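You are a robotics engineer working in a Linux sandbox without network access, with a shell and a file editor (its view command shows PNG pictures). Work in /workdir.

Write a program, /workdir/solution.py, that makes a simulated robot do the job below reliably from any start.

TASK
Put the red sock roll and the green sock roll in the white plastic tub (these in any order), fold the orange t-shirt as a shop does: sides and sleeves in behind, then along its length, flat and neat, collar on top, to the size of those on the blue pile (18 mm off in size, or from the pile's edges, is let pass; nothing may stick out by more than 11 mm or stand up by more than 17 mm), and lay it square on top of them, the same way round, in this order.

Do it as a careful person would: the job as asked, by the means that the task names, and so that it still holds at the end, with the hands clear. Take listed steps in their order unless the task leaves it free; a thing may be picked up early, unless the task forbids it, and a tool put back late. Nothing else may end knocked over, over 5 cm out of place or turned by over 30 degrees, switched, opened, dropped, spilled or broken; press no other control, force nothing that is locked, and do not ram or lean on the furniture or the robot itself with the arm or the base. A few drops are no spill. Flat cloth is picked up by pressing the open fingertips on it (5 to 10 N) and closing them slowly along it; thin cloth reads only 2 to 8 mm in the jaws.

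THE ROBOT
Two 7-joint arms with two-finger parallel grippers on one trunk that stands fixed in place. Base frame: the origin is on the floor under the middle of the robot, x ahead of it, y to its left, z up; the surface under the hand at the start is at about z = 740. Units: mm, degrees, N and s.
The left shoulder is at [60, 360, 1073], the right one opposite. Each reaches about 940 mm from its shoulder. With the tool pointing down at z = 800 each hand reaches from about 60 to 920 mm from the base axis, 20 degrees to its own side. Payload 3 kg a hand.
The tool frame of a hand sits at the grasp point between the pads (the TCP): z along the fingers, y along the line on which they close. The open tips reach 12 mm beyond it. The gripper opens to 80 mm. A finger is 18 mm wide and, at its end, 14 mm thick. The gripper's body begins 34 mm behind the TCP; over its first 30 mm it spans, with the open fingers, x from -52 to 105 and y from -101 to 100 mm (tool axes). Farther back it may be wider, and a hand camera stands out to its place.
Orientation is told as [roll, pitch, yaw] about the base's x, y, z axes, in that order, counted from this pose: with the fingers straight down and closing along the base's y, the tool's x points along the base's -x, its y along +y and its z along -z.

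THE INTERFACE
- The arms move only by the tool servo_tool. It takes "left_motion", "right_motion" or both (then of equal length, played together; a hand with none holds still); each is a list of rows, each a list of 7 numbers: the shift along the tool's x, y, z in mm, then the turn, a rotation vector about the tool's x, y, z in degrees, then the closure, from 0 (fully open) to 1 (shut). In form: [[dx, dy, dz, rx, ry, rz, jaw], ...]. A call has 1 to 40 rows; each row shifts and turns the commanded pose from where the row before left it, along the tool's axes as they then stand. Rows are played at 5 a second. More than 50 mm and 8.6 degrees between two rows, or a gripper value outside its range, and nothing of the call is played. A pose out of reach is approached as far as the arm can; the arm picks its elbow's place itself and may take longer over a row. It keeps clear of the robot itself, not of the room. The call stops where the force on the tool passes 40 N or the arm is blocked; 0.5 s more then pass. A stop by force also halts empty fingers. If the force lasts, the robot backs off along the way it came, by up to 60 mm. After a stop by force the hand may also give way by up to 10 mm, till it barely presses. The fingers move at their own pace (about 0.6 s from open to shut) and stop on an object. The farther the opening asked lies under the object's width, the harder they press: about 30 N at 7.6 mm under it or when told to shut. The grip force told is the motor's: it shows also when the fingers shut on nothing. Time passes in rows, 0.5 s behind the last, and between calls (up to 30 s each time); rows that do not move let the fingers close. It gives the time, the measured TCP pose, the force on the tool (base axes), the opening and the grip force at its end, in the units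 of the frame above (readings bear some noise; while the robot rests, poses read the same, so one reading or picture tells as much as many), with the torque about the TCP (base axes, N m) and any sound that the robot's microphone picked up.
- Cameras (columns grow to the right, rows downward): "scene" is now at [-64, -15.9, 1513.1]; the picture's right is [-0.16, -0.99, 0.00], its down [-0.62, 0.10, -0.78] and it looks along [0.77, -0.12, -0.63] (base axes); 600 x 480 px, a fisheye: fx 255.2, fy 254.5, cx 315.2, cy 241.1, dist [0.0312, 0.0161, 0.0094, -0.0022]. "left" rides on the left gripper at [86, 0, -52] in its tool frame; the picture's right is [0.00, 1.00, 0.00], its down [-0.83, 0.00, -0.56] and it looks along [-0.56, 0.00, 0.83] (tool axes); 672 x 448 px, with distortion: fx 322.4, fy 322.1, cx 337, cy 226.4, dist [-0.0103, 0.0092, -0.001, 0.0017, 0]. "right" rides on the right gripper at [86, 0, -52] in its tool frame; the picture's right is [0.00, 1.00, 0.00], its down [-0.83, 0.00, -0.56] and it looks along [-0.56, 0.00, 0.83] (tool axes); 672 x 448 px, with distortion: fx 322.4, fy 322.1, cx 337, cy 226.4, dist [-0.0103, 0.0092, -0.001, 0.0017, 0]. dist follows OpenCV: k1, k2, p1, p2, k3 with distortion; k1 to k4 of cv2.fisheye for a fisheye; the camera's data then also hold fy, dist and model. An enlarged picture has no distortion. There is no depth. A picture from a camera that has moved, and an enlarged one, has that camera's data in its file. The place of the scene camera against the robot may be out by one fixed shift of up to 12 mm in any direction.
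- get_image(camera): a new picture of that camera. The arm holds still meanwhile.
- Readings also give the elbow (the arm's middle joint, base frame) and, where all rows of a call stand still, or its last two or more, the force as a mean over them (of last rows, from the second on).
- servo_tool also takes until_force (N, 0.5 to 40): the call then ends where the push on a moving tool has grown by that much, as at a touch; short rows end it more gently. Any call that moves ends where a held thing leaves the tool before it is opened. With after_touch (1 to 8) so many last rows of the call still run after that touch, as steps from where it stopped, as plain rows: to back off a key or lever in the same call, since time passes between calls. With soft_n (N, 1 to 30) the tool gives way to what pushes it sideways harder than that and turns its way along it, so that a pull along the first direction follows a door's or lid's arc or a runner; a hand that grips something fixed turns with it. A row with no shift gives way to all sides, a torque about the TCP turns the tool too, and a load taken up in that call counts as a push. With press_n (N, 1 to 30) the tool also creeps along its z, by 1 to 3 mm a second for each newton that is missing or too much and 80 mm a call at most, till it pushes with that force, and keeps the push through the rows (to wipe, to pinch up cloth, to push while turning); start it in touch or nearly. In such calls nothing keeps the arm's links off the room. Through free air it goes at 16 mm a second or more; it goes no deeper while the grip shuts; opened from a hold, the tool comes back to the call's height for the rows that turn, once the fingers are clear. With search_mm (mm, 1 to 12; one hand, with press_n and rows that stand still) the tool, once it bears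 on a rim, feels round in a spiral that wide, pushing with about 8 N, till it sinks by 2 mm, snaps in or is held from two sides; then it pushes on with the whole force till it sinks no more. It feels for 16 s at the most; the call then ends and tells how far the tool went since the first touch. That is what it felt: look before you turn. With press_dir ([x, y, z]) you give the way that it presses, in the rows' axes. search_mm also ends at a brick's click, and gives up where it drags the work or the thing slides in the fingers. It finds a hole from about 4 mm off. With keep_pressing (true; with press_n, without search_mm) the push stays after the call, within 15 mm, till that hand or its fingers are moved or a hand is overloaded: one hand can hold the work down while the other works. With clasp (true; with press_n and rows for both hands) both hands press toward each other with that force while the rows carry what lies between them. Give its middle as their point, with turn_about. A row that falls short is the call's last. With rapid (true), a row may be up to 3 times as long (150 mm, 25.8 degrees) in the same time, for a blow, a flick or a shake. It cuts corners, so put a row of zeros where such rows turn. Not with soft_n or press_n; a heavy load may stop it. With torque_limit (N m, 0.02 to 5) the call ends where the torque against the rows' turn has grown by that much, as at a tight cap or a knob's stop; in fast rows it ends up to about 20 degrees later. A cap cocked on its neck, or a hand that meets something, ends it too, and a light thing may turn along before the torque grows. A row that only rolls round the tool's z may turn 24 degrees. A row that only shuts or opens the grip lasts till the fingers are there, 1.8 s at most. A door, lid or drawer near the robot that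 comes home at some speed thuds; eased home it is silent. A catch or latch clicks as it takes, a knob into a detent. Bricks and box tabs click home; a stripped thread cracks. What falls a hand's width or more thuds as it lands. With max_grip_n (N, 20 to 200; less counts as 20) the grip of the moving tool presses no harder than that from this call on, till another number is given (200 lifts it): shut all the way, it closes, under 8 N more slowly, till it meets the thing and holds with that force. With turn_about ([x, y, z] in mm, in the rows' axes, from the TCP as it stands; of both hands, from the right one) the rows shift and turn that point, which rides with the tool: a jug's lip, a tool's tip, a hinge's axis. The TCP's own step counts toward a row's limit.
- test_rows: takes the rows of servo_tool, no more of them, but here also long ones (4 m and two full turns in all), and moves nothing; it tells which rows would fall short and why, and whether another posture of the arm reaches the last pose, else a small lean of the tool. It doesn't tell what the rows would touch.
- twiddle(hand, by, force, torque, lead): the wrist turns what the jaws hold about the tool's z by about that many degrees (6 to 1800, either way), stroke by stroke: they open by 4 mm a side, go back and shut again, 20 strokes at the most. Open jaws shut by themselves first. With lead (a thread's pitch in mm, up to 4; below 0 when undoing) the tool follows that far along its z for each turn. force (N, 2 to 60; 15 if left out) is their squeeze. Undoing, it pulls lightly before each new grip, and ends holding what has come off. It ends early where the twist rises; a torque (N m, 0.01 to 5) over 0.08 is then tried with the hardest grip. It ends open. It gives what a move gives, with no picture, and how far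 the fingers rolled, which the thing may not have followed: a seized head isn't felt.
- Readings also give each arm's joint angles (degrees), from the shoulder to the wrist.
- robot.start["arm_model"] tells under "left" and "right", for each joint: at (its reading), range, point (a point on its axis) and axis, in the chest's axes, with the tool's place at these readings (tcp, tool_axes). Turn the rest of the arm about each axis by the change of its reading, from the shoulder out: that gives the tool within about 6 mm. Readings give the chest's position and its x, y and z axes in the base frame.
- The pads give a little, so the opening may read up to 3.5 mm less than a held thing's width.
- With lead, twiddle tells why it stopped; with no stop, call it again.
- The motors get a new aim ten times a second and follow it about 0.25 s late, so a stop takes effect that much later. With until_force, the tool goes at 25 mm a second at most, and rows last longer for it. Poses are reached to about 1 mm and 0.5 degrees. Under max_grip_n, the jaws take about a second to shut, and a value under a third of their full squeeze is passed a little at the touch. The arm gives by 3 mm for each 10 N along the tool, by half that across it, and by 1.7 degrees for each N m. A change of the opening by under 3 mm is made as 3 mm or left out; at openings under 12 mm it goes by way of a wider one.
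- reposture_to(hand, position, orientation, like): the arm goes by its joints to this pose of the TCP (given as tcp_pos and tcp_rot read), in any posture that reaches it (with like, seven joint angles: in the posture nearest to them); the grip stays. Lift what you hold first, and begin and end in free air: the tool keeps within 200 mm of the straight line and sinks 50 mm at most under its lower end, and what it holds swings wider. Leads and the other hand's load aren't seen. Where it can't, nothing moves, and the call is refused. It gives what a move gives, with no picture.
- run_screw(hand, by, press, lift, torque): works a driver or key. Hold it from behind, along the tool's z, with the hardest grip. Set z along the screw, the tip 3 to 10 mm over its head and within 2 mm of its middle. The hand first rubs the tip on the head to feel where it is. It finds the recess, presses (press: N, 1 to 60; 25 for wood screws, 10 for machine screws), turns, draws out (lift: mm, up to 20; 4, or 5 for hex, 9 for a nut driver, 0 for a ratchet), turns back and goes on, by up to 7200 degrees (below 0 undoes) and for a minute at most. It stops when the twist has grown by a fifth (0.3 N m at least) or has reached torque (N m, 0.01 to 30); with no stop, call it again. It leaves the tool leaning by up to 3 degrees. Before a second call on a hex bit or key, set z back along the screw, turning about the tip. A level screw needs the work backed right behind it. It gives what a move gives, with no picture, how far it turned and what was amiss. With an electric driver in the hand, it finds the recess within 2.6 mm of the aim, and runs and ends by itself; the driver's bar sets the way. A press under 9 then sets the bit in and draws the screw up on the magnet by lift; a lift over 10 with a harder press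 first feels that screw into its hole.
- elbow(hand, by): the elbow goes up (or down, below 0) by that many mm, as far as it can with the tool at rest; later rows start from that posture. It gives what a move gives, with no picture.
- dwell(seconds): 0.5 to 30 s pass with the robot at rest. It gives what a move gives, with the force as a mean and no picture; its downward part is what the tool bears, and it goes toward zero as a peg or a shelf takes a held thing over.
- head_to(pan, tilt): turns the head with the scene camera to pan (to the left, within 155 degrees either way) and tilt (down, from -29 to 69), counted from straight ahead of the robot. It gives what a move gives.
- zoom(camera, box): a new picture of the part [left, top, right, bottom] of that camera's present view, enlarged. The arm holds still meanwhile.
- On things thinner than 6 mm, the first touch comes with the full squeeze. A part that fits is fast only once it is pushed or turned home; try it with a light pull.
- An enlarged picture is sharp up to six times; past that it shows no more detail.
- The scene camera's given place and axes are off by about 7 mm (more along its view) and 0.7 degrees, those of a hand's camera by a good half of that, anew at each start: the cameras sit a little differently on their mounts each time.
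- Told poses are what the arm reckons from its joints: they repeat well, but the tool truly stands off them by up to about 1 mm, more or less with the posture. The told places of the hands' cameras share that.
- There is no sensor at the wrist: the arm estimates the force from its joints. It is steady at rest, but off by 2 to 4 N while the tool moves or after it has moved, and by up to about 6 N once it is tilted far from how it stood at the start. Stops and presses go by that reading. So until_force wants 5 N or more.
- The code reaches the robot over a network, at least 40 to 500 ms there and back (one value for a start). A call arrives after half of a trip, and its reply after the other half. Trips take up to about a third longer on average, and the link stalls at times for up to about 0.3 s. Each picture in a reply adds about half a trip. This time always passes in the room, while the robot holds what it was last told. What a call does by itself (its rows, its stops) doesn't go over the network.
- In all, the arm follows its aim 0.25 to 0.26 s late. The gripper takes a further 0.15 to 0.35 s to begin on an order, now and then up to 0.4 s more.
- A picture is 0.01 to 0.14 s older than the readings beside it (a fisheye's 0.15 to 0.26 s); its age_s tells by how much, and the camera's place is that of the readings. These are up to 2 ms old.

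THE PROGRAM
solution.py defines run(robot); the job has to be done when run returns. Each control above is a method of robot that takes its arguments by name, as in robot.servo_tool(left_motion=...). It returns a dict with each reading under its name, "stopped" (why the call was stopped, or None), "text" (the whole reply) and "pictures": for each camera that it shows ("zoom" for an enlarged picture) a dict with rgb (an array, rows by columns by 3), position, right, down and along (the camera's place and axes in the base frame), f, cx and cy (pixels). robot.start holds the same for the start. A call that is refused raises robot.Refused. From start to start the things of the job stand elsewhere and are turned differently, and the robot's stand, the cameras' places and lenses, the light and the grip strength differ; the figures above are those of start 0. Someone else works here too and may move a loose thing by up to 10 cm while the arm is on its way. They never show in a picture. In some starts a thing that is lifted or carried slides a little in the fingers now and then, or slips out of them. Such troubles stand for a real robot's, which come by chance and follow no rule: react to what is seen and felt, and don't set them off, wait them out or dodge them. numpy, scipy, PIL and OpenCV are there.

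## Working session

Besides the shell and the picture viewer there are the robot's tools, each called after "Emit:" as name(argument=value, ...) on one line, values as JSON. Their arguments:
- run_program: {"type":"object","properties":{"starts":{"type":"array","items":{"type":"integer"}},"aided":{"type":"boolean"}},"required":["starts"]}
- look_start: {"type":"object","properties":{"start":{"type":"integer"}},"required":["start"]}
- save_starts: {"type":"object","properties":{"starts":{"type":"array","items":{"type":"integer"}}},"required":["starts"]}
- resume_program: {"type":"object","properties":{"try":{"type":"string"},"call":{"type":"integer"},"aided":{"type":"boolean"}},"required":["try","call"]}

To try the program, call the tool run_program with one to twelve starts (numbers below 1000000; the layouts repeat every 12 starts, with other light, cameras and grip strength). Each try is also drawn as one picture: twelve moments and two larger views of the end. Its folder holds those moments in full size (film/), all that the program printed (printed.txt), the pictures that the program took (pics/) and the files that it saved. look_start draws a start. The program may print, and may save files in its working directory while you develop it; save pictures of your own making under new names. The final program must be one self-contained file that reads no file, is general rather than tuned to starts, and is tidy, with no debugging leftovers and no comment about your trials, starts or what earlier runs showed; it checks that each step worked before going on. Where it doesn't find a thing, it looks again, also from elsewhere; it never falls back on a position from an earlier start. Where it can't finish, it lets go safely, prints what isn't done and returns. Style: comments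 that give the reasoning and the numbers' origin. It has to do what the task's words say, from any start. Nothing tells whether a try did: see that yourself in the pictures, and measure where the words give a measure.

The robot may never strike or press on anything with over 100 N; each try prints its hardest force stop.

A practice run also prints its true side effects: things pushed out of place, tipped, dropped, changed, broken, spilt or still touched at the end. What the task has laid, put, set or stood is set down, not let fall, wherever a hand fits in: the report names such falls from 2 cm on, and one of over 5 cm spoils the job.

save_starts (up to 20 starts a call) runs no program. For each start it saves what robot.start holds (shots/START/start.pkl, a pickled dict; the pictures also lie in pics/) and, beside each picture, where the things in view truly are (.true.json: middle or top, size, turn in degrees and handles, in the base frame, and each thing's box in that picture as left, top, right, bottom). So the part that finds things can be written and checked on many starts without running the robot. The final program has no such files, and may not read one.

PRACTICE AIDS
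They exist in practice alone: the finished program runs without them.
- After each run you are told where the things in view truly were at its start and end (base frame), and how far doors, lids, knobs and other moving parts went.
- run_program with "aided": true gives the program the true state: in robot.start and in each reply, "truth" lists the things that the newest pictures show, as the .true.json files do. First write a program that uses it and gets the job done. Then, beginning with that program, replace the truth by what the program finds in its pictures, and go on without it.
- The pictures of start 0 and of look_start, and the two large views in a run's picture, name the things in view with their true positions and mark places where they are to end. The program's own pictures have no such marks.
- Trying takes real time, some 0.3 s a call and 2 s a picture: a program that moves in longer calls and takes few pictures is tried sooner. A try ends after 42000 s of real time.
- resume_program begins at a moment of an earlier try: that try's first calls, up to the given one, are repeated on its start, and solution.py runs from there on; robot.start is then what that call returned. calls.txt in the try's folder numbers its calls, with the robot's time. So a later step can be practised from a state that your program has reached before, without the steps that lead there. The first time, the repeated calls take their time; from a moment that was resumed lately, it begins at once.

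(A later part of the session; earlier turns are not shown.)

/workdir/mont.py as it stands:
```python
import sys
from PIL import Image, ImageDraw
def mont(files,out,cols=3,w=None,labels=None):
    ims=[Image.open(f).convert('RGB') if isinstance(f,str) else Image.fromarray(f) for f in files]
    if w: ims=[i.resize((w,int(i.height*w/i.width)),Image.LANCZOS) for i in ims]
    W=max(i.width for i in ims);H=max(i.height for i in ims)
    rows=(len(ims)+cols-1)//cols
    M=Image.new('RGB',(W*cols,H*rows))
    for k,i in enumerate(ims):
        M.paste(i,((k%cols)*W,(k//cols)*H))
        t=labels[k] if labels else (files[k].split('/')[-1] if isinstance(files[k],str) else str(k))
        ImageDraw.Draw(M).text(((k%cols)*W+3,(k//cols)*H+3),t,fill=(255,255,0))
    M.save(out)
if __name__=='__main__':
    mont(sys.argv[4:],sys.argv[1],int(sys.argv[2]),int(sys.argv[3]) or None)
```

View /workdir/view/a.png

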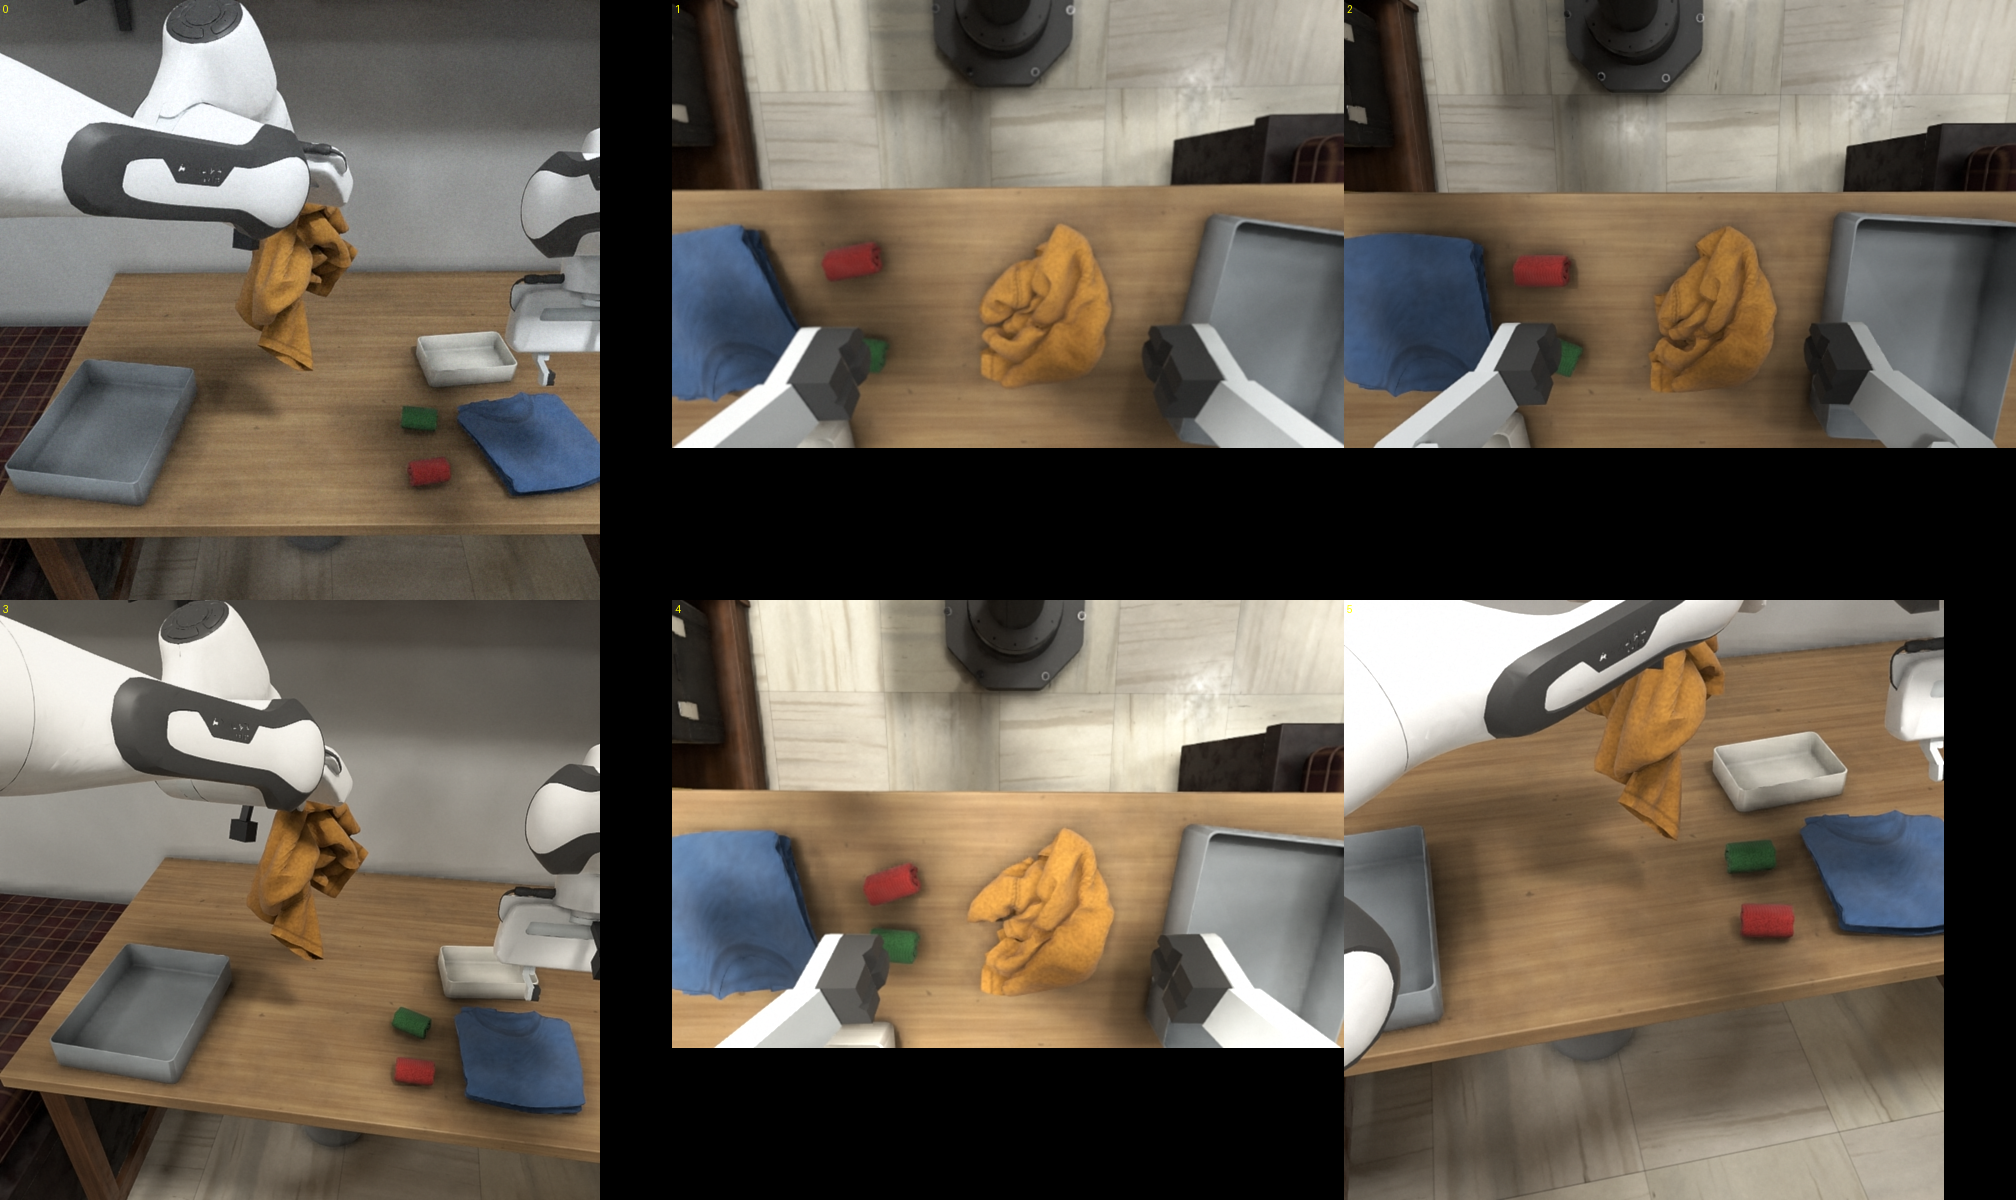

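```bash
cd /workdir; cat > kin.py <<'E'
"""offline arm model for choosing poses"""
import pickle, numpy as np
from scipy.spatial.transform import Rotation as Rot
M = pickle.load(open('/workdir/shots/0/start.pkl','rb'))['arm_model']
DOWN = np.diag([-1.0, 1.0, -1.0])
def att(r=0,p=0,y=0): return Rot.from_euler('xyz',[r,p,y],degrees=True).as_matrix()@DOWN
def rod(a,t):
    K=np.array([[0,-a[2],a[1]],[a[2],0,-a[0]],[-a[1],a[0],0]]);return np.eye(3)+np.sin(t)*K+(1-np.cos(t))*K@K
def fk(h,q):
    m=M[h];R=np.eye(3);t=np.array([0,0,1073.]);P=[];A=[]
    for i in range(7):
        a=np.array(m['axis'][i]);a/=np.linalg.norm(a);p=np.array(m['point'][i])
        P.append(R@p+t);A.append(R@a)
        S=rod(a,np.radians(q[i]-m['at'][i]));t=t+R@(p-S@p);R=R@S
    return R@np.array(m['tcp'])+t,R@np.array(m['tool_axes']).T,np.array(P),np.array(A)
def ik(h,p,R,q=None,it=60):
    m=M[h];q=np.array(m['at'] if q is None else q,float);lo,hi=np.array(m['range']).T
    home=np.array([0,10,0,115,0,65,q[6]])
    for k in range(it):
        x,S,P,A=fk(h,q);e=np.r_[(p-x)/300,Rot.from_matrix(R@S.T).as_rotvec()]
        J=np.vstack([np.cross(A,x-P).T/300,A.T]);Ji=J.T@np.linalg.inv(J@J.T+1e-3*np.eye(6))
        n=np.linalg.norm(e);e=e*min(1,0.4/(n+1e-9))
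        d=np.degrees(Ji@e)
        if k<it-15: d+=(np.eye(7)-Ji@J)@(0.1*(home-q)*np.array([.2,0,1,0,.3,0,0])+np.maximum(0,lo+20-q)*.5-np.maximum(0,q-hi+20)*.5)
        q=np.clip(q+d,lo,hi)
    x,S,P,A=fk(h,q)
    return q,np.linalg.norm(p-x),np.degrees(np.linalg.norm(Rot.from_matrix(R@S.T).as_rotvec())),P
def show(h,p,rpy,q=None):
    R=att(*rpy) if len(np.shape(rpy))==1 else rpy
    q,e,a,P=ik(h,np.array(p,float),R,q)
    print(h,p,rpy if len(np.shape(rpy))==1 else '','q',np.round(q).astype(int),'err %.0f %.0f'%(e,a),'elbow',np.round(P[3]),'wrist',np.round(P[4]),'d %.0f'%np.linalg.norm(P[4]-P[0]))
    return q
E
python3 -c "
from kin import *
show('left',[700,-208,1150],[0,-29,-20])
show('left',[734,235,1269],[0,0,0])
for p,r in [([550,0,1250],[0,-30,-35]),([550,0,1450],[0,-45,-35]),([450,0,1450],[0,-45,-40]),([450,0,1450],[0,-30,-40]),([600,0,1500],[0,-60,-30]),([550,0,950],[0,-70,-50]),([450,0,850],[0,-70,-60]),([550,0,950],[0,-90,-50]),([600,0,950],[0,-90,-70]),([420,250,1250],[0,0,0]),([420,250,1250],[0,0,90])]:
    show('left',p,r)
show('right',[941,-318,775],[0,-30,0])
show('right',[920,-318,775],[0,-25,0])
show('right',[905,-177,775],[0,-25,12])
show('right',[905,-177,775],[0,-35,12])
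"
python3 - <<'E'
import pickle,json,numpy as np,cv2
# table outline from start pictures
p=pickle.load(open('/workdir/runs/003_start0/z0.pkl','rb'))
def bp(p,u,v,z):
    d=p['along']+p['right']*(u-p['cx'])/p['f']+p['down']*(v-p['cy'])/p['f'];return p['position']+d*(z-p['position'][2])/d[2]
print(bp(p,300,420,740),bp(p,300,148,740),bp(p,300,430,740))
p=pickle.load(open('/workdir/runs/003_start0/l0.pkl','rb'))
print(bp(p,300,107,740),bp(p,505,107,740))
p=pickle.load(open('/workdir/shots/0/start.pkl','rb'))['pictures']['right']
print(bp(p,300,83,740),bp(p,300,443,740))
E
```

```text
left [700, -208, 1150] [0, -29, -20] q [ 44  55   1  31 -13  67  26] err 0 0 elbow [ 281.  148. 1187.] wrist [ 554. -114. 1293.] d 719
left [734, 235, 1269] [0, 0, 0] q [ 10  41   0  27   0 112  11] err 1 0 elbow [ 326.  311. 1256.] wrist [ 646.  251. 1475.] d 719
left [550, 0, 1250] [0, -30, -35] q [ 29  -8   7 112   1  46   1] err 0 0 elbow [  86.  334. 1398.] wrist [ 404.  104. 1385.] d 530
left [550, 0, 1450] [0, -45, -35] q [28 -9  7 91  1 53  1] err 0 0 elbow [  81.  337. 1398.] wrist [ 380.  121. 1534.] d 610
left [450, 0, 1450] [0, -45, -40] q [ 31 -23   9 104   3  54   0] err 0 0 elbow [  12.  374. 1396.] wrist [ 290.  134. 1534.] d 563
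left [450, 0, 1450] [0, -30, -40] q [ 32 -14   9  88   2  76   1] err 0 0 elbow [  56.  348. 1399.] wrist [ 314.  117. 1585.] d 621
left [600, 0, 1500] [0, -60, -30] q [27 -5  7 87 -5 38  6] err 0 0 elbow [ 105.  326. 1395.] wrist [ 412.  120. 1528.] d 623
left [550, 0, 950] [0, -70, -50] q [-13  40  45 142 -15 -33 -25] err 78 20 elbow [ 314.  361. 1279.] wrist [369. 155. 949.] d 391
left [450, 0, 850] [0, -70, -60] q [-30  73  55 151 -18 -33 -65] err 92 24 elbow [ 368.  457. 1120.] wrist [266. 155. 892.] d 343
left [550, 0, 950] [0, -90, -50] q [-33  79  62 141 -29 -33 -60] err 112 29 elbow [ 365.  475. 1097.] wrist [338. 132. 906.] d 396
left [600, 0, 950] [0, -90, -70] q [  18   25    4  125  127   69 -158] err 0 0 elbow [ 258.  289. 1323.] wrist [ 498.  183. 1031.] d 474
left [420, 250, 1250] [0, 0, 0] q [ 12 -32   3 124   2  89  15] err 0 0 elbow [ -37.  376. 1384.] wrist [ 335.  273. 1457.] d 480
left [420, 250, 1250] [0, 0, 90] q [  4 -33   9 123   5  89 102] err 0 0 elbow [ -42.  355. 1383.] wrist [ 334.  268. 1457.] d 481
right [941, -318, 775] [0, -30, 0] q [ 3 89 -2 26 -1 35  4] err 2 0 elbow [ 377. -344.  998.] wrist [ 760. -324.  910.] d 719
right [920, -318, 775] [0, -25, 0] q [ 3 77  0 46 -2 32  4] err 0 0 elbow [ 386. -343. 1064.] wrist [ 753. -325.  926.] d 709
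right [905, -177, 775] [0, -25, 12] q [12 79  1 42 -2 34  1] err 0 0 elbow [ 379. -292. 1053.] wrist [ 742. -213.  925.] d 713
right [905, -177, 775] [0, -35, 12] q [11 75  1 55 -3 15  2] err 0 0 elbow [ 380. -294. 1078.] wrist [ 719. -220.  894.] d 697
[523.4957959   23.40521785 740.        ] [1356.36696594   38.536387    740.        ] [505.19679964  23.07277123 740.        ]
[521.62326681 325.30636979 740.        ] [521.48328776 528.3172382  740.        ]
[ 534.41353813 -308.44473435  740.        ] [1380.75133529 -365.06255848  740.        ]
```

```bash
cd /workdir; cat > src/base0.py <<'E'
import time, pickle
import numpy as np
import cv2
from scipy.spatial.transform import Rotation

HANDS = ("left", "right")
DOWN = np.diag([-1.0, 1.0, -1.0])
TABLE = 740.0
_LOG = open("log.txt", "a")
def log(*a):
    print(*a, file=_LOG, flush=True)

def attitude(roll=0.0, pitch=0.0, yaw=0.0):
    return Rotation.from_euler("xyz", [roll, pitch, yaw], degrees=True).as_matrix() @ DOWN

def lean(yaw, tilt, toward):
    """fingers down, turned by yaw, then tips swung by tilt toward the bearing"""
    t = np.radians(toward)
    return Rotation.from_rotvec(np.radians(tilt) * np.array([np.sin(t), -np.cos(t), 0])).as_matrix() @ attitude(0, 0, yaw)

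def project(pic, P):
    d = np.asarray(P, float) - pic["position"]
    x, y, z = d @ pic["right"], d @ pic["down"], np.maximum(d @ pic["along"], 1e-6)
    x, y = x / z, y / z
    r2 = x * x + y * y
    if pic.get("model") == "fisheye":
        r = np.sqrt(r2) + 1e-9; t = np.arctan(r); k = pic["dist"]
        s = t * (1 + k[0] * t**2 + k[1] * t**4 + k[2] * t**6 + k[3] * t**8) / r
        x, y = x * s, y * s
    elif "dist" in pic:
        k1, k2, p1, p2, k3 = pic["dist"]
        r2 = np.minimum(r2, 4); s = 1 + k1 * r2 + k2 * r2**2 + k3 * r2**3
        x, y = x * s + 2 * p1 * x * y + p2 * (r2 + 2 * x * x), y * s + p1 * (r2 + 2 * y * y) + 2 * p2 * x * y
    return pic["cx"] + pic["f"] * x, pic["cy"] + pic.get("fy", pic["f"]) * y

X1, Y1, RES = 1150, 600, 2.0
def plan(pic, z=TABLE, res=RES, x0=430, y0=-750):
    xs = X1 - np.arange(int((X1 - x0) / res)) * res; ys = Y1 - np.arange(int((Y1 - y0) / res)) * res
    P = np.stack(np.broadcast_arrays(xs[:, None], ys[None, :], z), -1)
    u, v = project(pic, P)
    return cv2.remap(pic["rgb"], u.astype(np.float32), v.astype(np.float32), cv2.INTER_LINEAR)

def orange_points(pic, z=TABLE + 4):
    im = cv2.GaussianBlur(plan(pic, z), (0, 0), 0.8).astype(np.float32) + 4
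    rb = np.log(im[..., 0] / im[..., 2]); rg = np.log(im[..., 0] / im[..., 1])
    wood = (rb > 0.35) & (rb < 1.0) & (im[..., 0] > 60)
    m = (rb > np.median(rb[wood]) + 0.36) & (rg < 0.75) & (im[..., 0] > 35)
    m = cv2.morphologyEx(m.astype(np.uint8), cv2.MORPH_OPEN, np.ones((2, 2)))
    n, lab, st, _ = cv2.connectedComponentsWithStats(m)
    i, j = np.nonzero(lab == 1 + np.argmax(st[1:, 4]))
    return np.c_[X1 - i * RES, Y1 - j * RES]

class Arms:
    def __init__(self, robot):
        self.robot = robot
        self.now = robot.start
        self.jaw = {h: (0.0 if self.now[h + "_width"] > 75 else 1.0 if self.now[h + "_gripper_force"] > 10 else 1 - self.now[h + "_width"] / 80) for h in HANDS}
        self.npic = 0
    def pos(self, h): return np.array(self.now[h + "_tcp_pos"], float)
    def rot(self, h): return attitude(*self.now[h + "_tcp_rot"])
    def width(self, h): return self.now[h + "_width"]
    def rows(self, h, poses):
        p, R = self.pos(h), self.rot(h)
        out = []
        for q, S, jaw in poses:
            out.append([*map(float, R.T @ (q - p)), *map(float, Rotation.from_matrix(R.T @ S).as_rotvec(degrees=True)), float(jaw)])
            p, R = q, S
        return out
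    def play(self, paths, **opt):
        n = len(next(iter(paths.values())))
        for k in range(0, n, 40):
            args = {h + "_motion": self.rows(h, p[k:k + 40]) for h, p in paths.items()}
            t = time.time(); t0 = self.now["time"]
            self.now = self.robot.servo_tool(**args, **opt)
            for h, p in paths.items(): self.jaw[h] = p[min(k + 40, n) - 1][2]
            log("  t=%.1f (+%.1f, %d rows) real %.0f" % (self.now["time"], self.now["time"] - t0, min(40, n - k), time.time() - t), *["%s %s %s w%.1f Fz%s" % (h[0], self.now[h + "_tcp_pos"], np.round(self.now[h + "_tcp_rot"]).astype(int), self.width(h), self.now[h + "_ft_force"][2]) for h in paths], self.now["stopped"] or "",
                *[l for l in self.now["text"].split("\n") if not l.startswith(("time", "left_", "right_", "chest", "head", "left joints", "right joints", "truth"))])
            if self.now["stopped"]: return False
        return True
    def move(self, step=48.0, turn=8.4, rest=0, n=0, opt={}, **goals):
        """goals: hand=(pos, R, jaw[, rows]) or list of such"""
        goals = {h: (g if isinstance(g, list) else [g]) for h, g in goals.items()}
        cur = {h: (self.pos(h), self.rot(h), self.jaw[h]) for h in goals}
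        paths = {h: [] for h in goals}
        for k in range(max(map(len, goals.values()))):
            nxt, m = {}, max(n, 1)
            for h, g in goals.items():
                g = (tuple(g[k]) if k < len(g) else ()) + (None,) * 4
                p = cur[h][0] if g[0] is None else np.array(g[0], float)
                R = cur[h][1] if g[1] is None else g[1]
                j = cur[h][2] if g[2] is None else g[2]
                rv = Rotation.from_matrix(cur[h][1].T @ R).as_rotvec()
                m = max(m, g[3] or 1, int(np.ceil(np.linalg.norm(p - cur[h][0]) / step)), int(np.ceil(np.degrees(np.linalg.norm(rv)) / turn)))
                nxt[h] = (p, R, j, rv)
            for h, (p, R, j, rv) in nxt.items():
                p0, R0, j0 = cur[h]
                for s in np.arange(1, m + 1) / m:
                    paths[h].append((p0 + s * (p - p0), R0 @ Rotation.from_rotvec(rv * s).as_matrix(), j0 + s * (j - j0)))
                cur[h] = (p, R, j)
        for h in paths: paths[h] += [paths[h][-1]] * rest
        return self.play(paths, **opt)
    def look(self, cam, box=None, name=None):
        r = self.robot.zoom(camera=cam, box=[int(b) for b in box]) if box is not None else self.robot.get_image(camera=cam)
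        pic = r["pictures"]["zoom" if box is not None else cam]
        self.truth = None
        for t in r.get("truth") or []:
            if isinstance(t, dict) and "orange" in t.get("name", ""):
                self.truth = t
                log("   TRUTH", name, np.array(t["own_corners"] + [t["neck"]]).astype(int).tolist(), "top", t["top_z"], "open", t["lies_open"])
        if name:
            pickle.dump(dict(pic, truth=r.get("truth")), open(name + ".pkl", "wb"))
        return pic

def thing(r, name):
    return [t for t in r["truth"] if name in t["name"]][0]
def start_id(robot):
    return min(STARTS, key=lambda k: np.abs(np.array(STARTS[k]) - (robot.start["left_tcp_pos"] + robot.start["right_tcp_pos"])).sum())
E
python3 -c "
import pickle
d={i:(lambda s:s['left_tcp_pos']+s['right_tcp_pos'])(pickle.load(open(f'shots/{i}/start.pkl','rb'))) for i in range(20)}
open('src/starts.py','w').write('STARTS = '+repr(d)+'\n')"
cat > src/x3.py <<'E'
def pinch(a, h, xy, R, opening, mode):
    j = 1 - opening / 80
    a.move(**{h: [([*xy, 830], R, j), ([*xy, TABLE + 12 + 6], None, None, 3)]})
    if mode == 0:
        a.move(**{h: [(None, None, None, 2), (None, None, 1.0)]}, opt=dict(press_n=7))
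    elif mode == 1:
        a.move(**{h: [([*xy, TABLE + 12 - 1], None, None, 2), ([*xy, TABLE + 12 - 1.5], None, 1.0, 5), ([*xy, TABLE + 12 - 1], None, 1.0, 2)]})
    else:
        a.move(**{h: [([*xy, TABLE + 12 + 1], None, None, 2), ([*xy, TABLE + 12 + 0.5], None, 1.0, 3), ([*xy, TABLE + 12 + 1], None, 1.0, 2)]})

def run(robot):
    a = Arms(robot); sid = start_id(robot)
    mode, opening = {0: (0, 30), 1: (1, 30), 3: (2, 30), 5: (0, 50), 7: (1, 50), 9: (2, 50), 12: (1, 40), 13: (0, 40)}[sid]
    log("start", sid, mode, opening)
    s = thing(robot.start, "orange"); b = thing(robot.start, "basket"); p = thing(robot.start, "blue")
    c = np.array(s["centre"]); yaw = b["yaw"] + 90
    mid = (b["centre"][1] + p["centre"][1]) / 2
    robot.head_to(pan=float(np.degrees(np.arctan2(mid, 700))), tilt=36)
    a.move(left=([c[0], c[1], 860], attitude(0, 0, yaw), 0.5), right=([560, mid - 200, 1020], attitude(0, 20, 0)))
    a.move(left=[([c[0], c[1], 805],), ([c[0], c[1], 804], None, 1.0, 3), ([c[0], c[1], 805], None, 1.0, 2), ([c[0] - 30, c[1] - 30, 1050],), ([630, mid - 50, 1060], attitude(0, 0, 0)),
                 ([630, mid - 50, 1020],), ([630, mid + 100, 960],), ([630, mid + 220, 900],)])
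    P = orange_points(a.look("right", name="r1"))
    tip = P[np.argmin(P[:, 1])]; near = P[np.linalg.norm(P - tip, axis=1) < 45].mean(0); u = (near - tip) / np.linalg.norm(near - tip)
    log("tip", tip, u)
    pinch(a, "right", tip + 18 * u, attitude(0, 0, np.degrees(np.arctan2(u[1], u[0]))), opening, mode)
    a.move(right=([600, mid - 100, 900], attitude(0, 0, 45)), left=(None,))
    a.look("scene", [200, 120, 420, 340], name="z1")
    a.move(left=[([630, mid + 220, 901], None, 0.3, 3), ([560, mid + 330, 1000], attitude(0, 10, 0), 0)], right=[(None,), ([600, mid - 50, 1100],), ([520, mid, 1480], attitude(0, -40, 40))], rest=3)
    a.look("scene", [170, 40, 460, 330], name="z2")
    a.move(right=[([620, mid + 90, 1400], attitude(0, -40, 40)), ([620, mid + 90, 1340],), ([620, mid - 100, 1280], attitude(0, -20, 30)), ([620, mid - 260, 1100], attitude(0, 0, 20))], left=([540, mid + 200, 1020], attitude(0, 20, 0)))
    P = orange_points(a.look("left", name="l1"))
    tip = P[np.argmax(P[:, 1])]; near = P[np.linalg.norm(P - tip, axis=1) < 45].mean(0); u = (near - tip) / np.linalg.norm(near - tip)
    log("tip", tip, u)
    pinch(a, "left", tip + 18 * u, attitude(0, 0, np.degrees(np.arctan2(u[1], u[0]))), opening, mode)
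    a.move(left=[([600, mid + 200, 950], attitude(0, 0, -45)), ([600, mid + 270, 1200], attitude(0, -10, -45))], right=[([620, mid - 260, 1100],), ([600, mid - 270, 1200], attitude(0, -10, 45))], rest=2)
    a.look("scene", [170, 80, 460, 370], name="z3")
E
cat src/base0.py src/starts.py src/x3.py > solution.py
```

```text
(no output)
```

Emit:
run_program(starts=[0,1,3,5,7,9,12,13], aided=true)

```text
start 0: the program ran to its end; ended at 48 s after 16 calls; force stops 1, the hardest at 79 N; side effects: wa tee is still touched; picture: runs/005_start0/film.png
truly, at the start (base frame, mm): red sock roll middle [627.0, -194.0, 762.0], turned -79.0 degrees; tub top [941.0, -318.0, 744.0], turned -84.0 degrees; green sock roll middle [760.0, -197.0, 762.0], turned -99.0 degrees; orange t-shirt middle [735.0, 362.0, 769.0], its own corners (two of the hem, then the upper outer ends) [[723.0, 277.0, 746.0], [768.0, 355.0, 758.0], [633.0, 356.0, 745.0], [806.0, 336.0, 745.0]], the middle of its top edge [659.0, 440.0, 747.0], 19% lying open; folded blue t-shirt middle [698.0, -389.0, 771.0], turned -75.0 degrees; grey laundry basket middle [733.0, 370.0, 770.0], turned -99.0 degrees; folded blue t-shirt middle [705.0, -393.0, 750.0], turned -77.0 degrees
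truly, at the end (base frame, mm): red sock roll middle [627.0, -194.0, 762.0], turned -79.0 degrees; tub top [941.0, -318.0, 744.0], turned -84.0 degrees; green sock roll middle [760.0, -197.0, 762.0], turned -99.0 degrees; orange t-shirt middle [617.0, 246.0, 1046.0], its own corners (two of the hem, then the upper outer ends) [[638.0, 271.0, 892.0], [628.0, 236.0, 894.0], [616.0, 236.0, 923.0], [677.0, 249.0, 960.0]], the middle of its top edge [596.0, 276.0, 1026.0], 11% lying open

start 1: the program ran to its end; ended at 38 s after 16 calls; force stops 2, the hardest at 115 N; side effects: none; picture: runs/005_start1/film.png
truly, at the start (base frame, mm): red sock roll middle [669.0, -173.0, 762.0], turned -75.0 degrees; tub top [917.0, -275.0, 744.0], turned -90.0 degrees; green sock roll middle [767.0, -191.0, 762.0], turned -98.0 degrees; orange t-shirt middle [742.0, 318.0, 769.0], its own corners (two of the hem, then the upper outer ends) [[737.0, 233.0, 746.0], [774.0, 314.0, 758.0], [641.0, 304.0, 745.0], [814.0, 297.0, 745.0]], the middle of its top edge [660.0, 390.0, 747.0], 19% lying open; folded blue t-shirt middle [685.0, -374.0, 771.0], turned -83.0 degrees; grey laundry basket middle [739.0, 326.0, 770.0], turned -94.0 degrees; folded blue t-shirt middle [692.0, -378.0, 750.0], turned -86.0 degrees
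truly, at the end (base frame, mm): red sock roll middle [669.0, -173.0, 762.0], turned -75.0 degrees; tub top [917.0, -275.0, 744.0], turned -90.0 degrees; green sock roll middle [767.0, -191.0, 762.0], turned -98.0 degrees; orange t-shirt middle [631.0, 166.0, 774.0], its own corners (two of the hem, then the upper outer ends) [[678.0, 120.0, 741.0], [653.0, 180.0, 794.0], [591.0, 47.0, 748.0], [720.0, 122.0, 741.0]], the middle of its top edge [617.0, 175.0, 744.0], 17% lying open; folded blue t-shirt middle [685.0, -374.0, 771.0], turned -83.0 degrees

start 3: the program ran to its end; ended at 44 s after 16 calls; force stops 1, the hardest at 51 N; side effects: wa tee is still touched; picture: runs/005_start3/film.png
truly, at the start (base frame, mm): red sock roll middle [621.0, -221.0, 762.0], turned -62.0 degrees; tub top [927.0, -335.0, 744.0], turned -83.0 degrees; green sock roll middle [744.0, -229.0, 762.0], turned -93.0 degrees; orange t-shirt middle [711.0, 285.0, 769.0], its own corners (two of the hem, then the upper outer ends) [[713.0, 199.0, 746.0], [744.0, 283.0, 758.0], [612.0, 262.0, 745.0], [785.0, 270.0, 745.0]], the middle of its top edge [624.0, 350.0, 747.0], 19% lying open; grey laundry basket middle [708.0, 292.0, 770.0], turned -90.0 degrees; folded blue t-shirt middle [693.0, -427.0, 771.0], turned -89.0 degrees; folded blue t-shirt middle [699.0, -432.0, 750.0], turned -92.0 degrees
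truly, at the end (base frame, mm): red sock roll middle [621.0, -221.0, 762.0], turned -62.0 degrees; tub top [927.0, -335.0, 744.0], turned -83.0 degrees; green sock roll middle [744.0, -229.0, 762.0], turned -93.0 degrees; orange t-shirt middle [608.0, 187.0, 1039.0], its own corners (two of the hem, then the upper outer ends) [[656.0, 190.0, 863.0], [541.0, 141.0, 840.0], [626.0, 186.0, 920.0], [636.0, 244.0, 988.0]], the middle of its top edge [598.0, 199.0, 1086.0], 11% lying open; folded blue t-shirt middle [693.0, -427.0, 771.0], turned -89.0 degrees

start 5: the program ran to its end; ended at 47 s after 16 calls; force stops 0; side effects: wa tee is still touched; picture: runs/005_start5/film.png
truly, at the start (base frame, mm): red sock roll middle [625.0, -230.0, 762.0], turned -109.0 degrees; tub top [920.0, -368.0, 744.0], turned -102.0 degrees; green sock roll middle [771.0, -240.0, 762.0], turned -78.0 degrees; orange t-shirt middle [737.0, 255.0, 769.0], its own corners (two of the hem, then the upper outer ends) [[726.0, 170.0, 746.0], [769.0, 248.0, 758.0], [635.0, 247.0, 745.0], [807.0, 229.0, 745.0]], the middle of its top edge [660.0, 332.0, 747.0], 19% lying open; grey laundry basket middle [734.0, 263.0, 770.0], turned -98.0 degrees; folded blue t-shirt middle [683.0, -414.0, 771.0], turned -87.0 degrees; folded blue t-shirt middle [690.0, -419.0, 750.0], turned -90.0 degrees
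truly, at the end (base frame, mm): red sock roll middle [653.0, -110.0, 763.0], turned 163.0 degrees; tub top [920.0, -368.0, 744.0], turned -102.0 degrees; green sock roll middle [771.0, -240.0, 762.0], turned -78.0 degrees; orange t-shirt middle [617.0, -65.0, 1095.0], its own corners (two of the hem, then the upper outer ends) [[588.0, 204.0, 1190.0], [634.0, 4.0, 1026.0], [589.0, -358.0, 1189.0], [624.0, 49.0, 870.0]], the middle of its top edge [609.0, -212.0, 973.0], 13% lying open; folded blue t-shirt middle [683.0, -414.0, 771.0], turned -87.0 degrees

start 7: the program ran to its end; ended at 58 s after 16 calls; force stops 0; side effects: wa tee is still touched; picture: runs/005_start7/film.png
truly, at the start (base frame, mm): red sock roll middle [656.0, -175.0, 762.0], turned -72.0 degrees; tub top [940.0, -283.0, 744.0], turned -90.0 degrees; green sock roll middle [746.0, -181.0, 762.0], turned -96.0 degrees; orange t-shirt middle [736.0, 309.0, 769.0], its own corners (two of the hem, then the upper outer ends) [[728.0, 224.0, 746.0], [769.0, 304.0, 758.0], [635.0, 298.0, 745.0], [808.0, 286.0, 745.0]], the middle of its top edge [657.0, 384.0, 747.0], 19% lying open; grey laundry basket middle [734.0, 317.0, 770.0], turned -96.0 degrees; folded blue t-shirt middle [698.0, -394.0, 771.0], turned -82.0 degrees; folded blue t-shirt middle [705.0, -399.0, 750.0], turned -85.0 degrees
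truly, at the end (base frame, mm): red sock roll middle [644.0, -90.0, 762.0], turned -85.0 degrees; tub top [940.0, -283.0, 744.0], turned -90.0 degrees; green sock roll middle [746.0, -181.0, 762.0], turned -96.0 degrees; orange t-shirt middle [618.0, -13.0, 1098.0], its own corners (two of the hem, then the upper outer ends) [[578.0, 225.0, 1174.0], [630.0, 119.0, 1181.0], [592.0, -313.0, 1206.0], [635.0, 75.0, 859.0]], the middle of its top edge [608.0, -176.0, 968.0], 13% lying open; folded blue t-shirt middle [698.0, -394.0, 771.0], turned -82.0 degrees

start 9: the program ran to its end; ended at 39 s after 16 calls; force stops 1, the hardest at 50 N; side effects: wa tee is still touched; picture: runs/005_start9/film.png
truly, at the start (base frame, mm): red sock roll middle [640.0, -228.0, 762.0], turned -105.0 degrees; tub top [937.0, -328.0, 744.0], turned -93.0 degrees; green sock roll middle [754.0, -268.0, 762.0], turned -98.0 degrees; orange t-shirt middle [724.0, 301.0, 769.0], its own corners (two of the hem, then the upper outer ends) [[732.0, 216.0, 746.0], [756.0, 302.0, 758.0], [626.0, 271.0, 745.0], [798.0, 292.0, 745.0]], the middle of its top edge [631.0, 360.0, 747.0], 19% lying open; grey laundry basket middle [720.0, 309.0, 770.0], turned -85.0 degrees; folded blue t-shirt middle [698.0, -431.0, 771.0], turned -88.0 degrees; folded blue t-shirt middle [705.0, -437.0, 750.0], turned -90.0 degrees
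truly, at the end (base frame, mm): red sock roll middle [640.0, -228.0, 762.0], turned -105.0 degrees; tub top [937.0, -328.0, 744.0], turned -93.0 degrees; green sock roll middle [754.0, -268.0, 762.0], turned -98.0 degrees; orange t-shirt middle [609.0, 194.0, 1042.0], its own corners (two of the hem, then the upper outer ends) [[625.0, 208.0, 876.0], [556.0, 153.0, 856.0], [608.0, 202.0, 920.0], [673.0, 177.0, 977.0]], the middle of its top edge [588.0, 237.0, 1068.0], 12% lying open

start 12: the program ran to its end; ended at 41 s after 16 calls; force stops 2, the hardest at 56 N; side effects: none; picture: runs/005_start12/film.png
truly, at the start (base frame, mm): red sock roll middle [627.0, -194.0, 762.0], turned -79.0 degrees; tub top [941.0, -318.0, 744.0], turned -84.0 degrees; green sock roll middle [760.0, -197.0, 762.0], turned -99.0 degrees; orange t-shirt middle [735.0, 362.0, 769.0], its own corners (two of the hem, then the upper outer ends) [[723.0, 277.0, 746.0], [768.0, 355.0, 758.0], [633.0, 356.0, 745.0], [806.0, 336.0, 745.0]], the middle of its top edge [659.0, 440.0, 747.0], 19% lying open; folded blue t-shirt middle [698.0, -389.0, 771.0], turned -75.0 degrees; folded blue t-shirt middle [705.0, -393.0, 750.0], turned -77.0 degrees; grey laundry basket middle [733.0, 370.0, 770.0], turned -99.0 degrees
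truly, at the end (base frame, mm): red sock roll middle [627.0, -194.0, 762.0], turned -79.0 degrees; tub top [941.0, -318.0, 744.0], turned -84.0 degrees; green sock roll middle [760.0, -197.0, 762.0], turned -99.0 degrees; orange t-shirt middle [645.0, 198.0, 774.0], its own corners (two of the hem, then the upper outer ends) [[697.0, 150.0, 741.0], [685.0, 222.0, 795.0], [581.0, 60.0, 748.0], [724.0, 149.0, 741.0]], the middle of its top edge [618.0, 194.0, 747.0], 18% lying open

start 13: the program ran to its end; ended at 46 s after 16 calls; force stops 1, the hardest at 60 N; side effects: wa tee is still touched; picture: runs/005_start13/film.png
truly, at the start (base frame, mm): red sock roll middle [669.0, -173.0, 762.0], turned -75.0 degrees; tub top [917.0, -275.0, 744.0], turned -90.0 degrees; green sock roll middle [767.0, -191.0, 762.0], turned -98.0 degrees; orange t-shirt middle [742.0, 318.0, 769.0], its own corners (two of the hem, then the upper outer ends) [[737.0, 233.0, 746.0], [774.0, 314.0, 758.0], [641.0, 304.0, 745.0], [814.0, 297.0, 745.0]], the middle of its top edge [660.0, 390.0, 747.0], 19% lying open; grey laundry basket middle [739.0, 326.0, 770.0], turned -94.0 degrees; folded blue t-shirt middle [685.0, -374.0, 771.0], turned -83.0 degrees; folded blue t-shirt middle [692.0, -378.0, 750.0], turned -86.0 degrees; white plastic tub middle [917.0, -275.0, 762.0], turned -90.0 degrees
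truly, at the end (base frame, mm): red sock roll middle [669.0, -173.0, 762.0], turned -75.0 degrees; tub top [917.0, -275.0, 744.0], turned -90.0 degrees; green sock roll middle [767.0, -191.0, 762.0], turned -98.0 degrees; orange t-shirt middle [616.0, 234.0, 1087.0], its own corners (two of the hem, then the upper outer ends) [[659.0, 239.0, 1013.0], [650.0, 233.0, 1117.0], [620.0, 194.0, 932.0], [671.0, 270.0, 985.0]], the middle of its top edge [590.0, 246.0, 1050.0], 11% lying open; folded blue t-shirt middle [685.0, -374.0, 771.0], turned -83.0 degrees
```

```bash
cd /workdir; for s in 5 7; do cut -c1-330 runs/005_start$s/log.txt; done; for s in 0 1 3 9 12 13; do head -9 runs/005_start$s/log.txt | tail -6| cut -c1-230; done; python3 -c "
from mont import mont
import pickle
L=lambda s,n: pickle.load(open(f'runs/005_start{s}/{n}.pkl','rb'))['rgb']
mont([L(5,'r1'),L(5,'z1'),L(5,'z2'),L(5,'l1'),L(5,'z3'),L(7,'z3'),L(7,'z2'),L(7,'l1'),L(1,'r1')],'view/a.png',3)
"
```

```text
start 5 0 50
  t=3.5 (+3.5, 7 rows) real 9 l [737.0, 255.2, 858.9] [ 0  0 -8] w40.1 Fz-0.8 r [560.1, -275.1, 1020.5] [ 0 20  0] w79.9 Fz0.7 
  t=17.1 (+13.6, 29 rows) real 593 l [629.4, 145.1, 901.2] [0 0 0] w7.1 Fz-0.7 
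   TRUTH r1 [[683, 64, 742], [673, 137, 843], [575, -12, 746], [723, 67, 741], [611, 124, 746]] top 913.0 open 0.15
tip [578. -16.] [0.35171636 0.93610662]
  t=20.3 (+3.2, 12 rows) real 76 r [585.5, 2.3, 759.1] [ 0  0 69] w50.0 Fz0.2 
  t=26.3 (+6.0, 3 rows) real 173 r [585.7, 2.4, 754.7] [ 0  0 69] w4.1 Fz7.6 
  t=28.4 (+2.1, 5 rows) real 78 r [598.0, -170.7, 898.2] [ 0  0 46] w3.7 Fz-0.6 l [628.6, 138.2, 901.7] [-1  0  0] w7.5 Fz-0.4 
   TRUTH z1 [[684, 63, 742], [662, 128, 837], [585, -185, 891], [723, 68, 741], [624, 52, 751]] top 932.0 open 0.17
  t=33.1 (+4.7, 20 rows) real 146 l [562.1, 260.4, 1001.3] [ 1 10  0] w79.6 Fz-0.7 r [521.6, -74.4, 1478.8] [  0 -40  39] w3.4 Fz-2.2 
   TRUTH z2 [[560, 13, 944], [553, -25, 1109], [515, -82, 1461], [540, -96, 991], [606, -50, 1247]] top 1488.0 open 0.09
  t=37.3 (+4.2, 17 rows) real 89 r [621.6, -336.1, 1099.8] [ 0  0 20] w3.4 Fz-0.6 l [540.3, 124.6, 1020.3] [ 0 20  0] w79.6 Fz-0.5 
   TRUTH l1 [[680, -111, 742], [643, -226, 796], [604, -343, 1092], [622, -204, 784], [722, -356, 857]] top 1102.0 open 0.17
tip [ 668. -116.] [ 0.0171436  -0.99985304]
  t=41.0 (+3.7, 14 rows) real 76 l [668.1, -134.3, 757.4] [  0   0 -89] w49.6 Fz0.0 
  t=43.5 (+2.5, 3 rows) real 49 l [669.3, -135.1, 752.7] [  0   0 -89] w6.5 Fz7.1 
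  t=47.2 (+3.7, 15 rows) real 73 l [600.0, 193.6, 1196.2] [  0 -10 -45] w6.5 Fz-0.7 r [600.1, -345.5, 1200.3] [  0 -10  45] w3.4 Fz-1.6 
   TRUTH z3 [[588, 204, 1190], [634, 4, 1026], [589, -358, 1189], [626, 49, 870], [609, -212, 973]] top 1211.0 open 0.13
start 7 1 50
  t=3.1 (+3.1, 5 rows) real 7 l [736.2, 309.0, 859.2] [ 0  0 -6] w40.2 Fz1.8 r [560.3, -238.3, 1019.6] [ 0 20  0] w80.0 Fz-0.8 
  t=16.7 (+13.6, 29 rows) real 605 l [629.4, 181.0, 900.2] [0 0 0] w7.0 Fz0.0 
   TRUTH r1 [[682, 111, 742], [674, 179, 840], [585, 24, 747], [723, 112, 741], [615, 163, 745]] top 912.0 open 0.15
tip [588.  20.] [0.14290674 0.98973616]
  t=20.2 (+3.5, 13 rows) real 90 r [590.7, 38.7, 758.2] [ 0  0 82] w49.9 Fz-0.5 
  t=33.2 (+13.0, 9 rows) real 411 r [591.5, 37.9, 753.9] [ 0  0 82] w3.9 Fz5.6 
  t=34.9 (+1.7, 5 rows) real 48 r [599.3, -133.4, 897.8] [ 0  0 46] w3.9 Fz-2.1 l [629.1, 175.3, 900.9] [0 0 0] w9.0 Fz0.2 
   TRUTH z1 [[683, 110, 742], [655, 165, 833], [593, -140, 906], [723, 112, 741], [624, 92, 750]] top 914.0 open 0.17
  t=39.9 (+5.0, 20 rows) real 96 l [560.8, 297.0, 1000.5] [ 0 10  0] w80.0 Fz0.1 r [525.7, -36.5, 1479.3] [  0 -39  40] w3.5 Fz-2.4 
   TRUTH z2 [[512, 0, 944], [556, 16, 1109], [516, -44, 1480], [624, -10, 992], [539, -98, 1245]] top 1489.0 open 0.09
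  t=44.3 (+4.4, 17 rows) real 68 r [619.0, -300.0, 1100.1] [ 0  0 20] w3.5 Fz-3.3 l [540.5, 161.2, 1019.6] [ 0 20  0] w80.0 Fz-0.7 
   TRUTH l1 [[605, -88, 742], [630, -186, 792], [610, -303, 1108], [731, -149, 749], [621, -314, 836]] top 1109.0 open 0.18
tip [616. -94.] [ 0.13938297 -0.99023855]
  t=48.0 (+3.7, 14 rows) real 57 l [618.4, -112.1, 758.8] [  0   0 -82] w49.9 Fz5.1 
  t=53.5 (+5.5, 9 rows) real 94 l [618.6, -113.9, 756.7] [  0   0 -82] w5.1 Fz14.7 
  t=57.3 (+3.8, 16 rows) real 65 l [598.4, 226.8, 1195.6] [  0 -10 -46] w4.7 Fz-0.4 r [599.7, -306.0, 1199.7] [  0 -10  45] w3.9 Fz0.7 
   TRUTH z3 [[578, 225, 1174], [630, 119, 1181], [592, -313, 1206], [638, 75, 859], [611, -175, 968]] top 1210.0 open 0.13
   TRUTH r1 [[688, 141, 746], [674, 210, 838], [585, 53, 748], [723, 141, 741], [623, 184, 742]] top 911.0 open 0.15
tip [588.  52.] [0.18988181 0.98180696]
  t=19.9 (+3.3, 13 rows) real 73 r [591.5, 70.5, 812.4] [ 0  0 79] w30.0 Fz-0.5  right hand out of reach, approached as far as the arm can: row 11 (row 11: the arm would meet the other arm; short by 6.0 mm and 0.0 degrees)
  t=21.8 (+1.9, 3 rows) real 43 r [591.4, 70.3, 803.1] [ 0  0 79] w0.0 Fz-0.6 
  t=24.3 (+2.5, 5 rows) real 66 r [599.9, -109.0, 900.1] [ 0  0 45] w0.0 Fz1.3 l [630.2, 210.2, 898.9] [0 0 0] w7.2 Fz-1.3 
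   TRUTH z1 [[688, 141, 746], [674, 210, 839], [585, 53, 748], [723, 141, 741], [623, 184, 742]] top 911.0 open 0.15
   TRUTH r1 [[677, 123, 742], [675, 194, 841], [592, 48, 747], [720, 122, 741], [621, 174, 747]] top 912.0 open 0.15
tip [592.  44.] [0.14660179 0.98919559]
  t=16.0 (+3.0, 13 rows) real 109 r [593.9, 56.7, 832.1] [ 0  0 81] w30.0 Fz0.1  right hand out of reach, approached as far as the arm can: row 10 (row 10: the arm would meet the other arm; short by 6.0 mm and 1.0 degrees)
  t=16.9 (+0.9, 9 rows) real 25 r [594.0, 56.3, 832.2] [ 0  0 80] w30.0 Fz0.4  right hand out of reach, approached as far as the arm can: row 1 (row 1: the arm would meet the other arm; short by 41.0 mm and 0.0 degrees)
  t=18.7 (+1.8, 5 rows) real 46 r [599.2, -124.6, 901.0] [ 0  0 44] w0.0 Fz-0.3 l [629.6, 196.3, 899.3] [0 0 0] w6.1 Fz-0.8 
   TRUTH z1 [[677, 123, 742], [675, 193, 841], [592, 48, 747], [720, 122, 741], [621, 174, 747]] top 912.0 open 0.15
   TRUTH r1 [[690, 81, 742], [674, 142, 843], [612, 6, 747], [726, 81, 741], [621, 131, 742]] top 914.0 open 0.15
tip [604.   6.] [0.10839023 0.99410842]
  t=21.0 (+3.0, 14 rows) real 75 r [603.3, 1.4, 844.1] [ 1  1 78] w29.9 Fz0.7  right hand out of reach, approached as far as the arm can: row 11 (row 11: the arm would meet the other arm; short by 27.0 mm and 6.0 degrees)
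  t=21.9 (+0.9, 7 rows) real 20 r [603.1, 1.5, 842.4] [ 1  1 78] w29.9 Fz1.1  right hand out of reach, approached as far as the arm can: row 1 (row 1: the arm would meet the other arm; short by 45.0 mm and 0.0 degrees)
  t=24.1 (+2.2, 4 rows) real 63 r [599.7, -167.2, 900.5] [ 0  0 45] w0.0 Fz-0.5 l [630.4, 153.9, 901.1] [0 0 0] w7.3 Fz0.7 
   TRUTH z1 [[690, 81, 742], [675, 143, 842], [612, 6, 747], [726, 81, 741], [621, 131, 742]] top 914.0 open 0.15
   TRUTH r1 [[676, 91, 742], [674, 155, 840], [583, 12, 746], [720, 88, 741], [621, 138, 749]] top 912.0 open 0.15
tip [584.  12.] [0.26974841 0.96293084]
  t=16.5 (+3.3, 13 rows) real 116 r [588.5, 22.5, 834.8] [ 0  0 72] w50.3 Fz-0.4  right hand out of reach, approached as far as the arm can: row 10 (row 10: the arm would meet the other arm; short by 9.0 mm and 2.0 degrees)
  t=17.4 (+0.9, 7 rows) real 28 r [588.4, 22.4, 834.0] [ 0  0 72] w50.3 Fz0.0  right hand out of reach, approached as far as the arm can: row 1 (row 1: the arm would meet the other arm; short by 40.0 mm and 0.0 degrees)
  t=19.2 (+1.8, 5 rows) real 49 r [601.1, -161.0, 900.3] [ 0  0 45] w0.0 Fz-1.2 l [629.8, 158.8, 899.1] [0 0 0] w5.9 Fz0.4 
   TRUTH z1 [[676, 91, 742], [674, 155, 840], [583, 12, 746], [720, 88, 741], [621, 138, 749]] top 912.0 open 0.15
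   TRUTH r1 [[696, 153, 742], [674, 212, 839], [580, 60, 748], [724, 149, 741], [620, 192, 746]] top 912.0 open 0.16
tip [584.  68.] [0.28344238 0.95898927]
  t=20.4 (+2.9, 13 rows) real 81 r [587.3, 74.1, 836.8] [ 0  0 71] w40.0 Fz-1.0  right hand out of reach, approached as far as the arm can: row 10 (row 10: the arm would meet the other arm; short by 13.0 mm and 3.0 degrees)
  t=21.3 (+0.9, 9 rows) real 24 r [587.3, 74.2, 836.8] [ 1  0 71] w40.0 Fz-1.4  right hand out of reach, approached as far as the arm can: row 1 (row 1: the arm would meet the other arm; short by 43.0 mm and 0.0 degrees)
  t=23.0 (+1.7, 5 rows) real 54 r [600.1, -109.4, 901.3] [ 0  0 45] w0.0 Fz-1.3 l [630.5, 209.2, 899.8] [0 0 0] w6.7 Fz0.9 
   TRUTH z1 [[696, 153, 742], [674, 212, 839], [580, 60, 748], [724, 149, 741], [620, 192, 746]] top 912.0 open 0.16
   TRUTH r1 [[677, 121, 742], [673, 194, 839], [590, 42, 748], [722, 125, 741], [613, 180, 749]] top 911.0 open 0.15
tip [594.  42.] [0.15643621 0.98768806]
  t=20.4 (+3.5, 13 rows) real 85 r [596.4, 55.4, 833.2] [ 0  0 80] w40.0 Fz0.3  right hand out of reach, approached as far as the arm can: row 10 (row 10: the arm would meet the other arm; short by 6.0 mm and 1.0 degrees)
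  t=22.2 (+1.8, 3 rows) real 51 r [597.1, 55.4, 826.8] [ 0  0 80] w0.0 Fz0.8 
  t=24.1 (+1.9, 5 rows) real 59 r [599.7, -124.7, 900.0] [ 0  0 45] w0.0 Fz-0.5 l [630.3, 196.2, 898.8] [0 0 0] w7.0 Fz-0.6 
   TRUTH z1 [[677, 121, 742], [673, 193, 838], [590, 42, 748], [722, 125, 741], [613, 180, 749]] top 911.0 open 0.15
```

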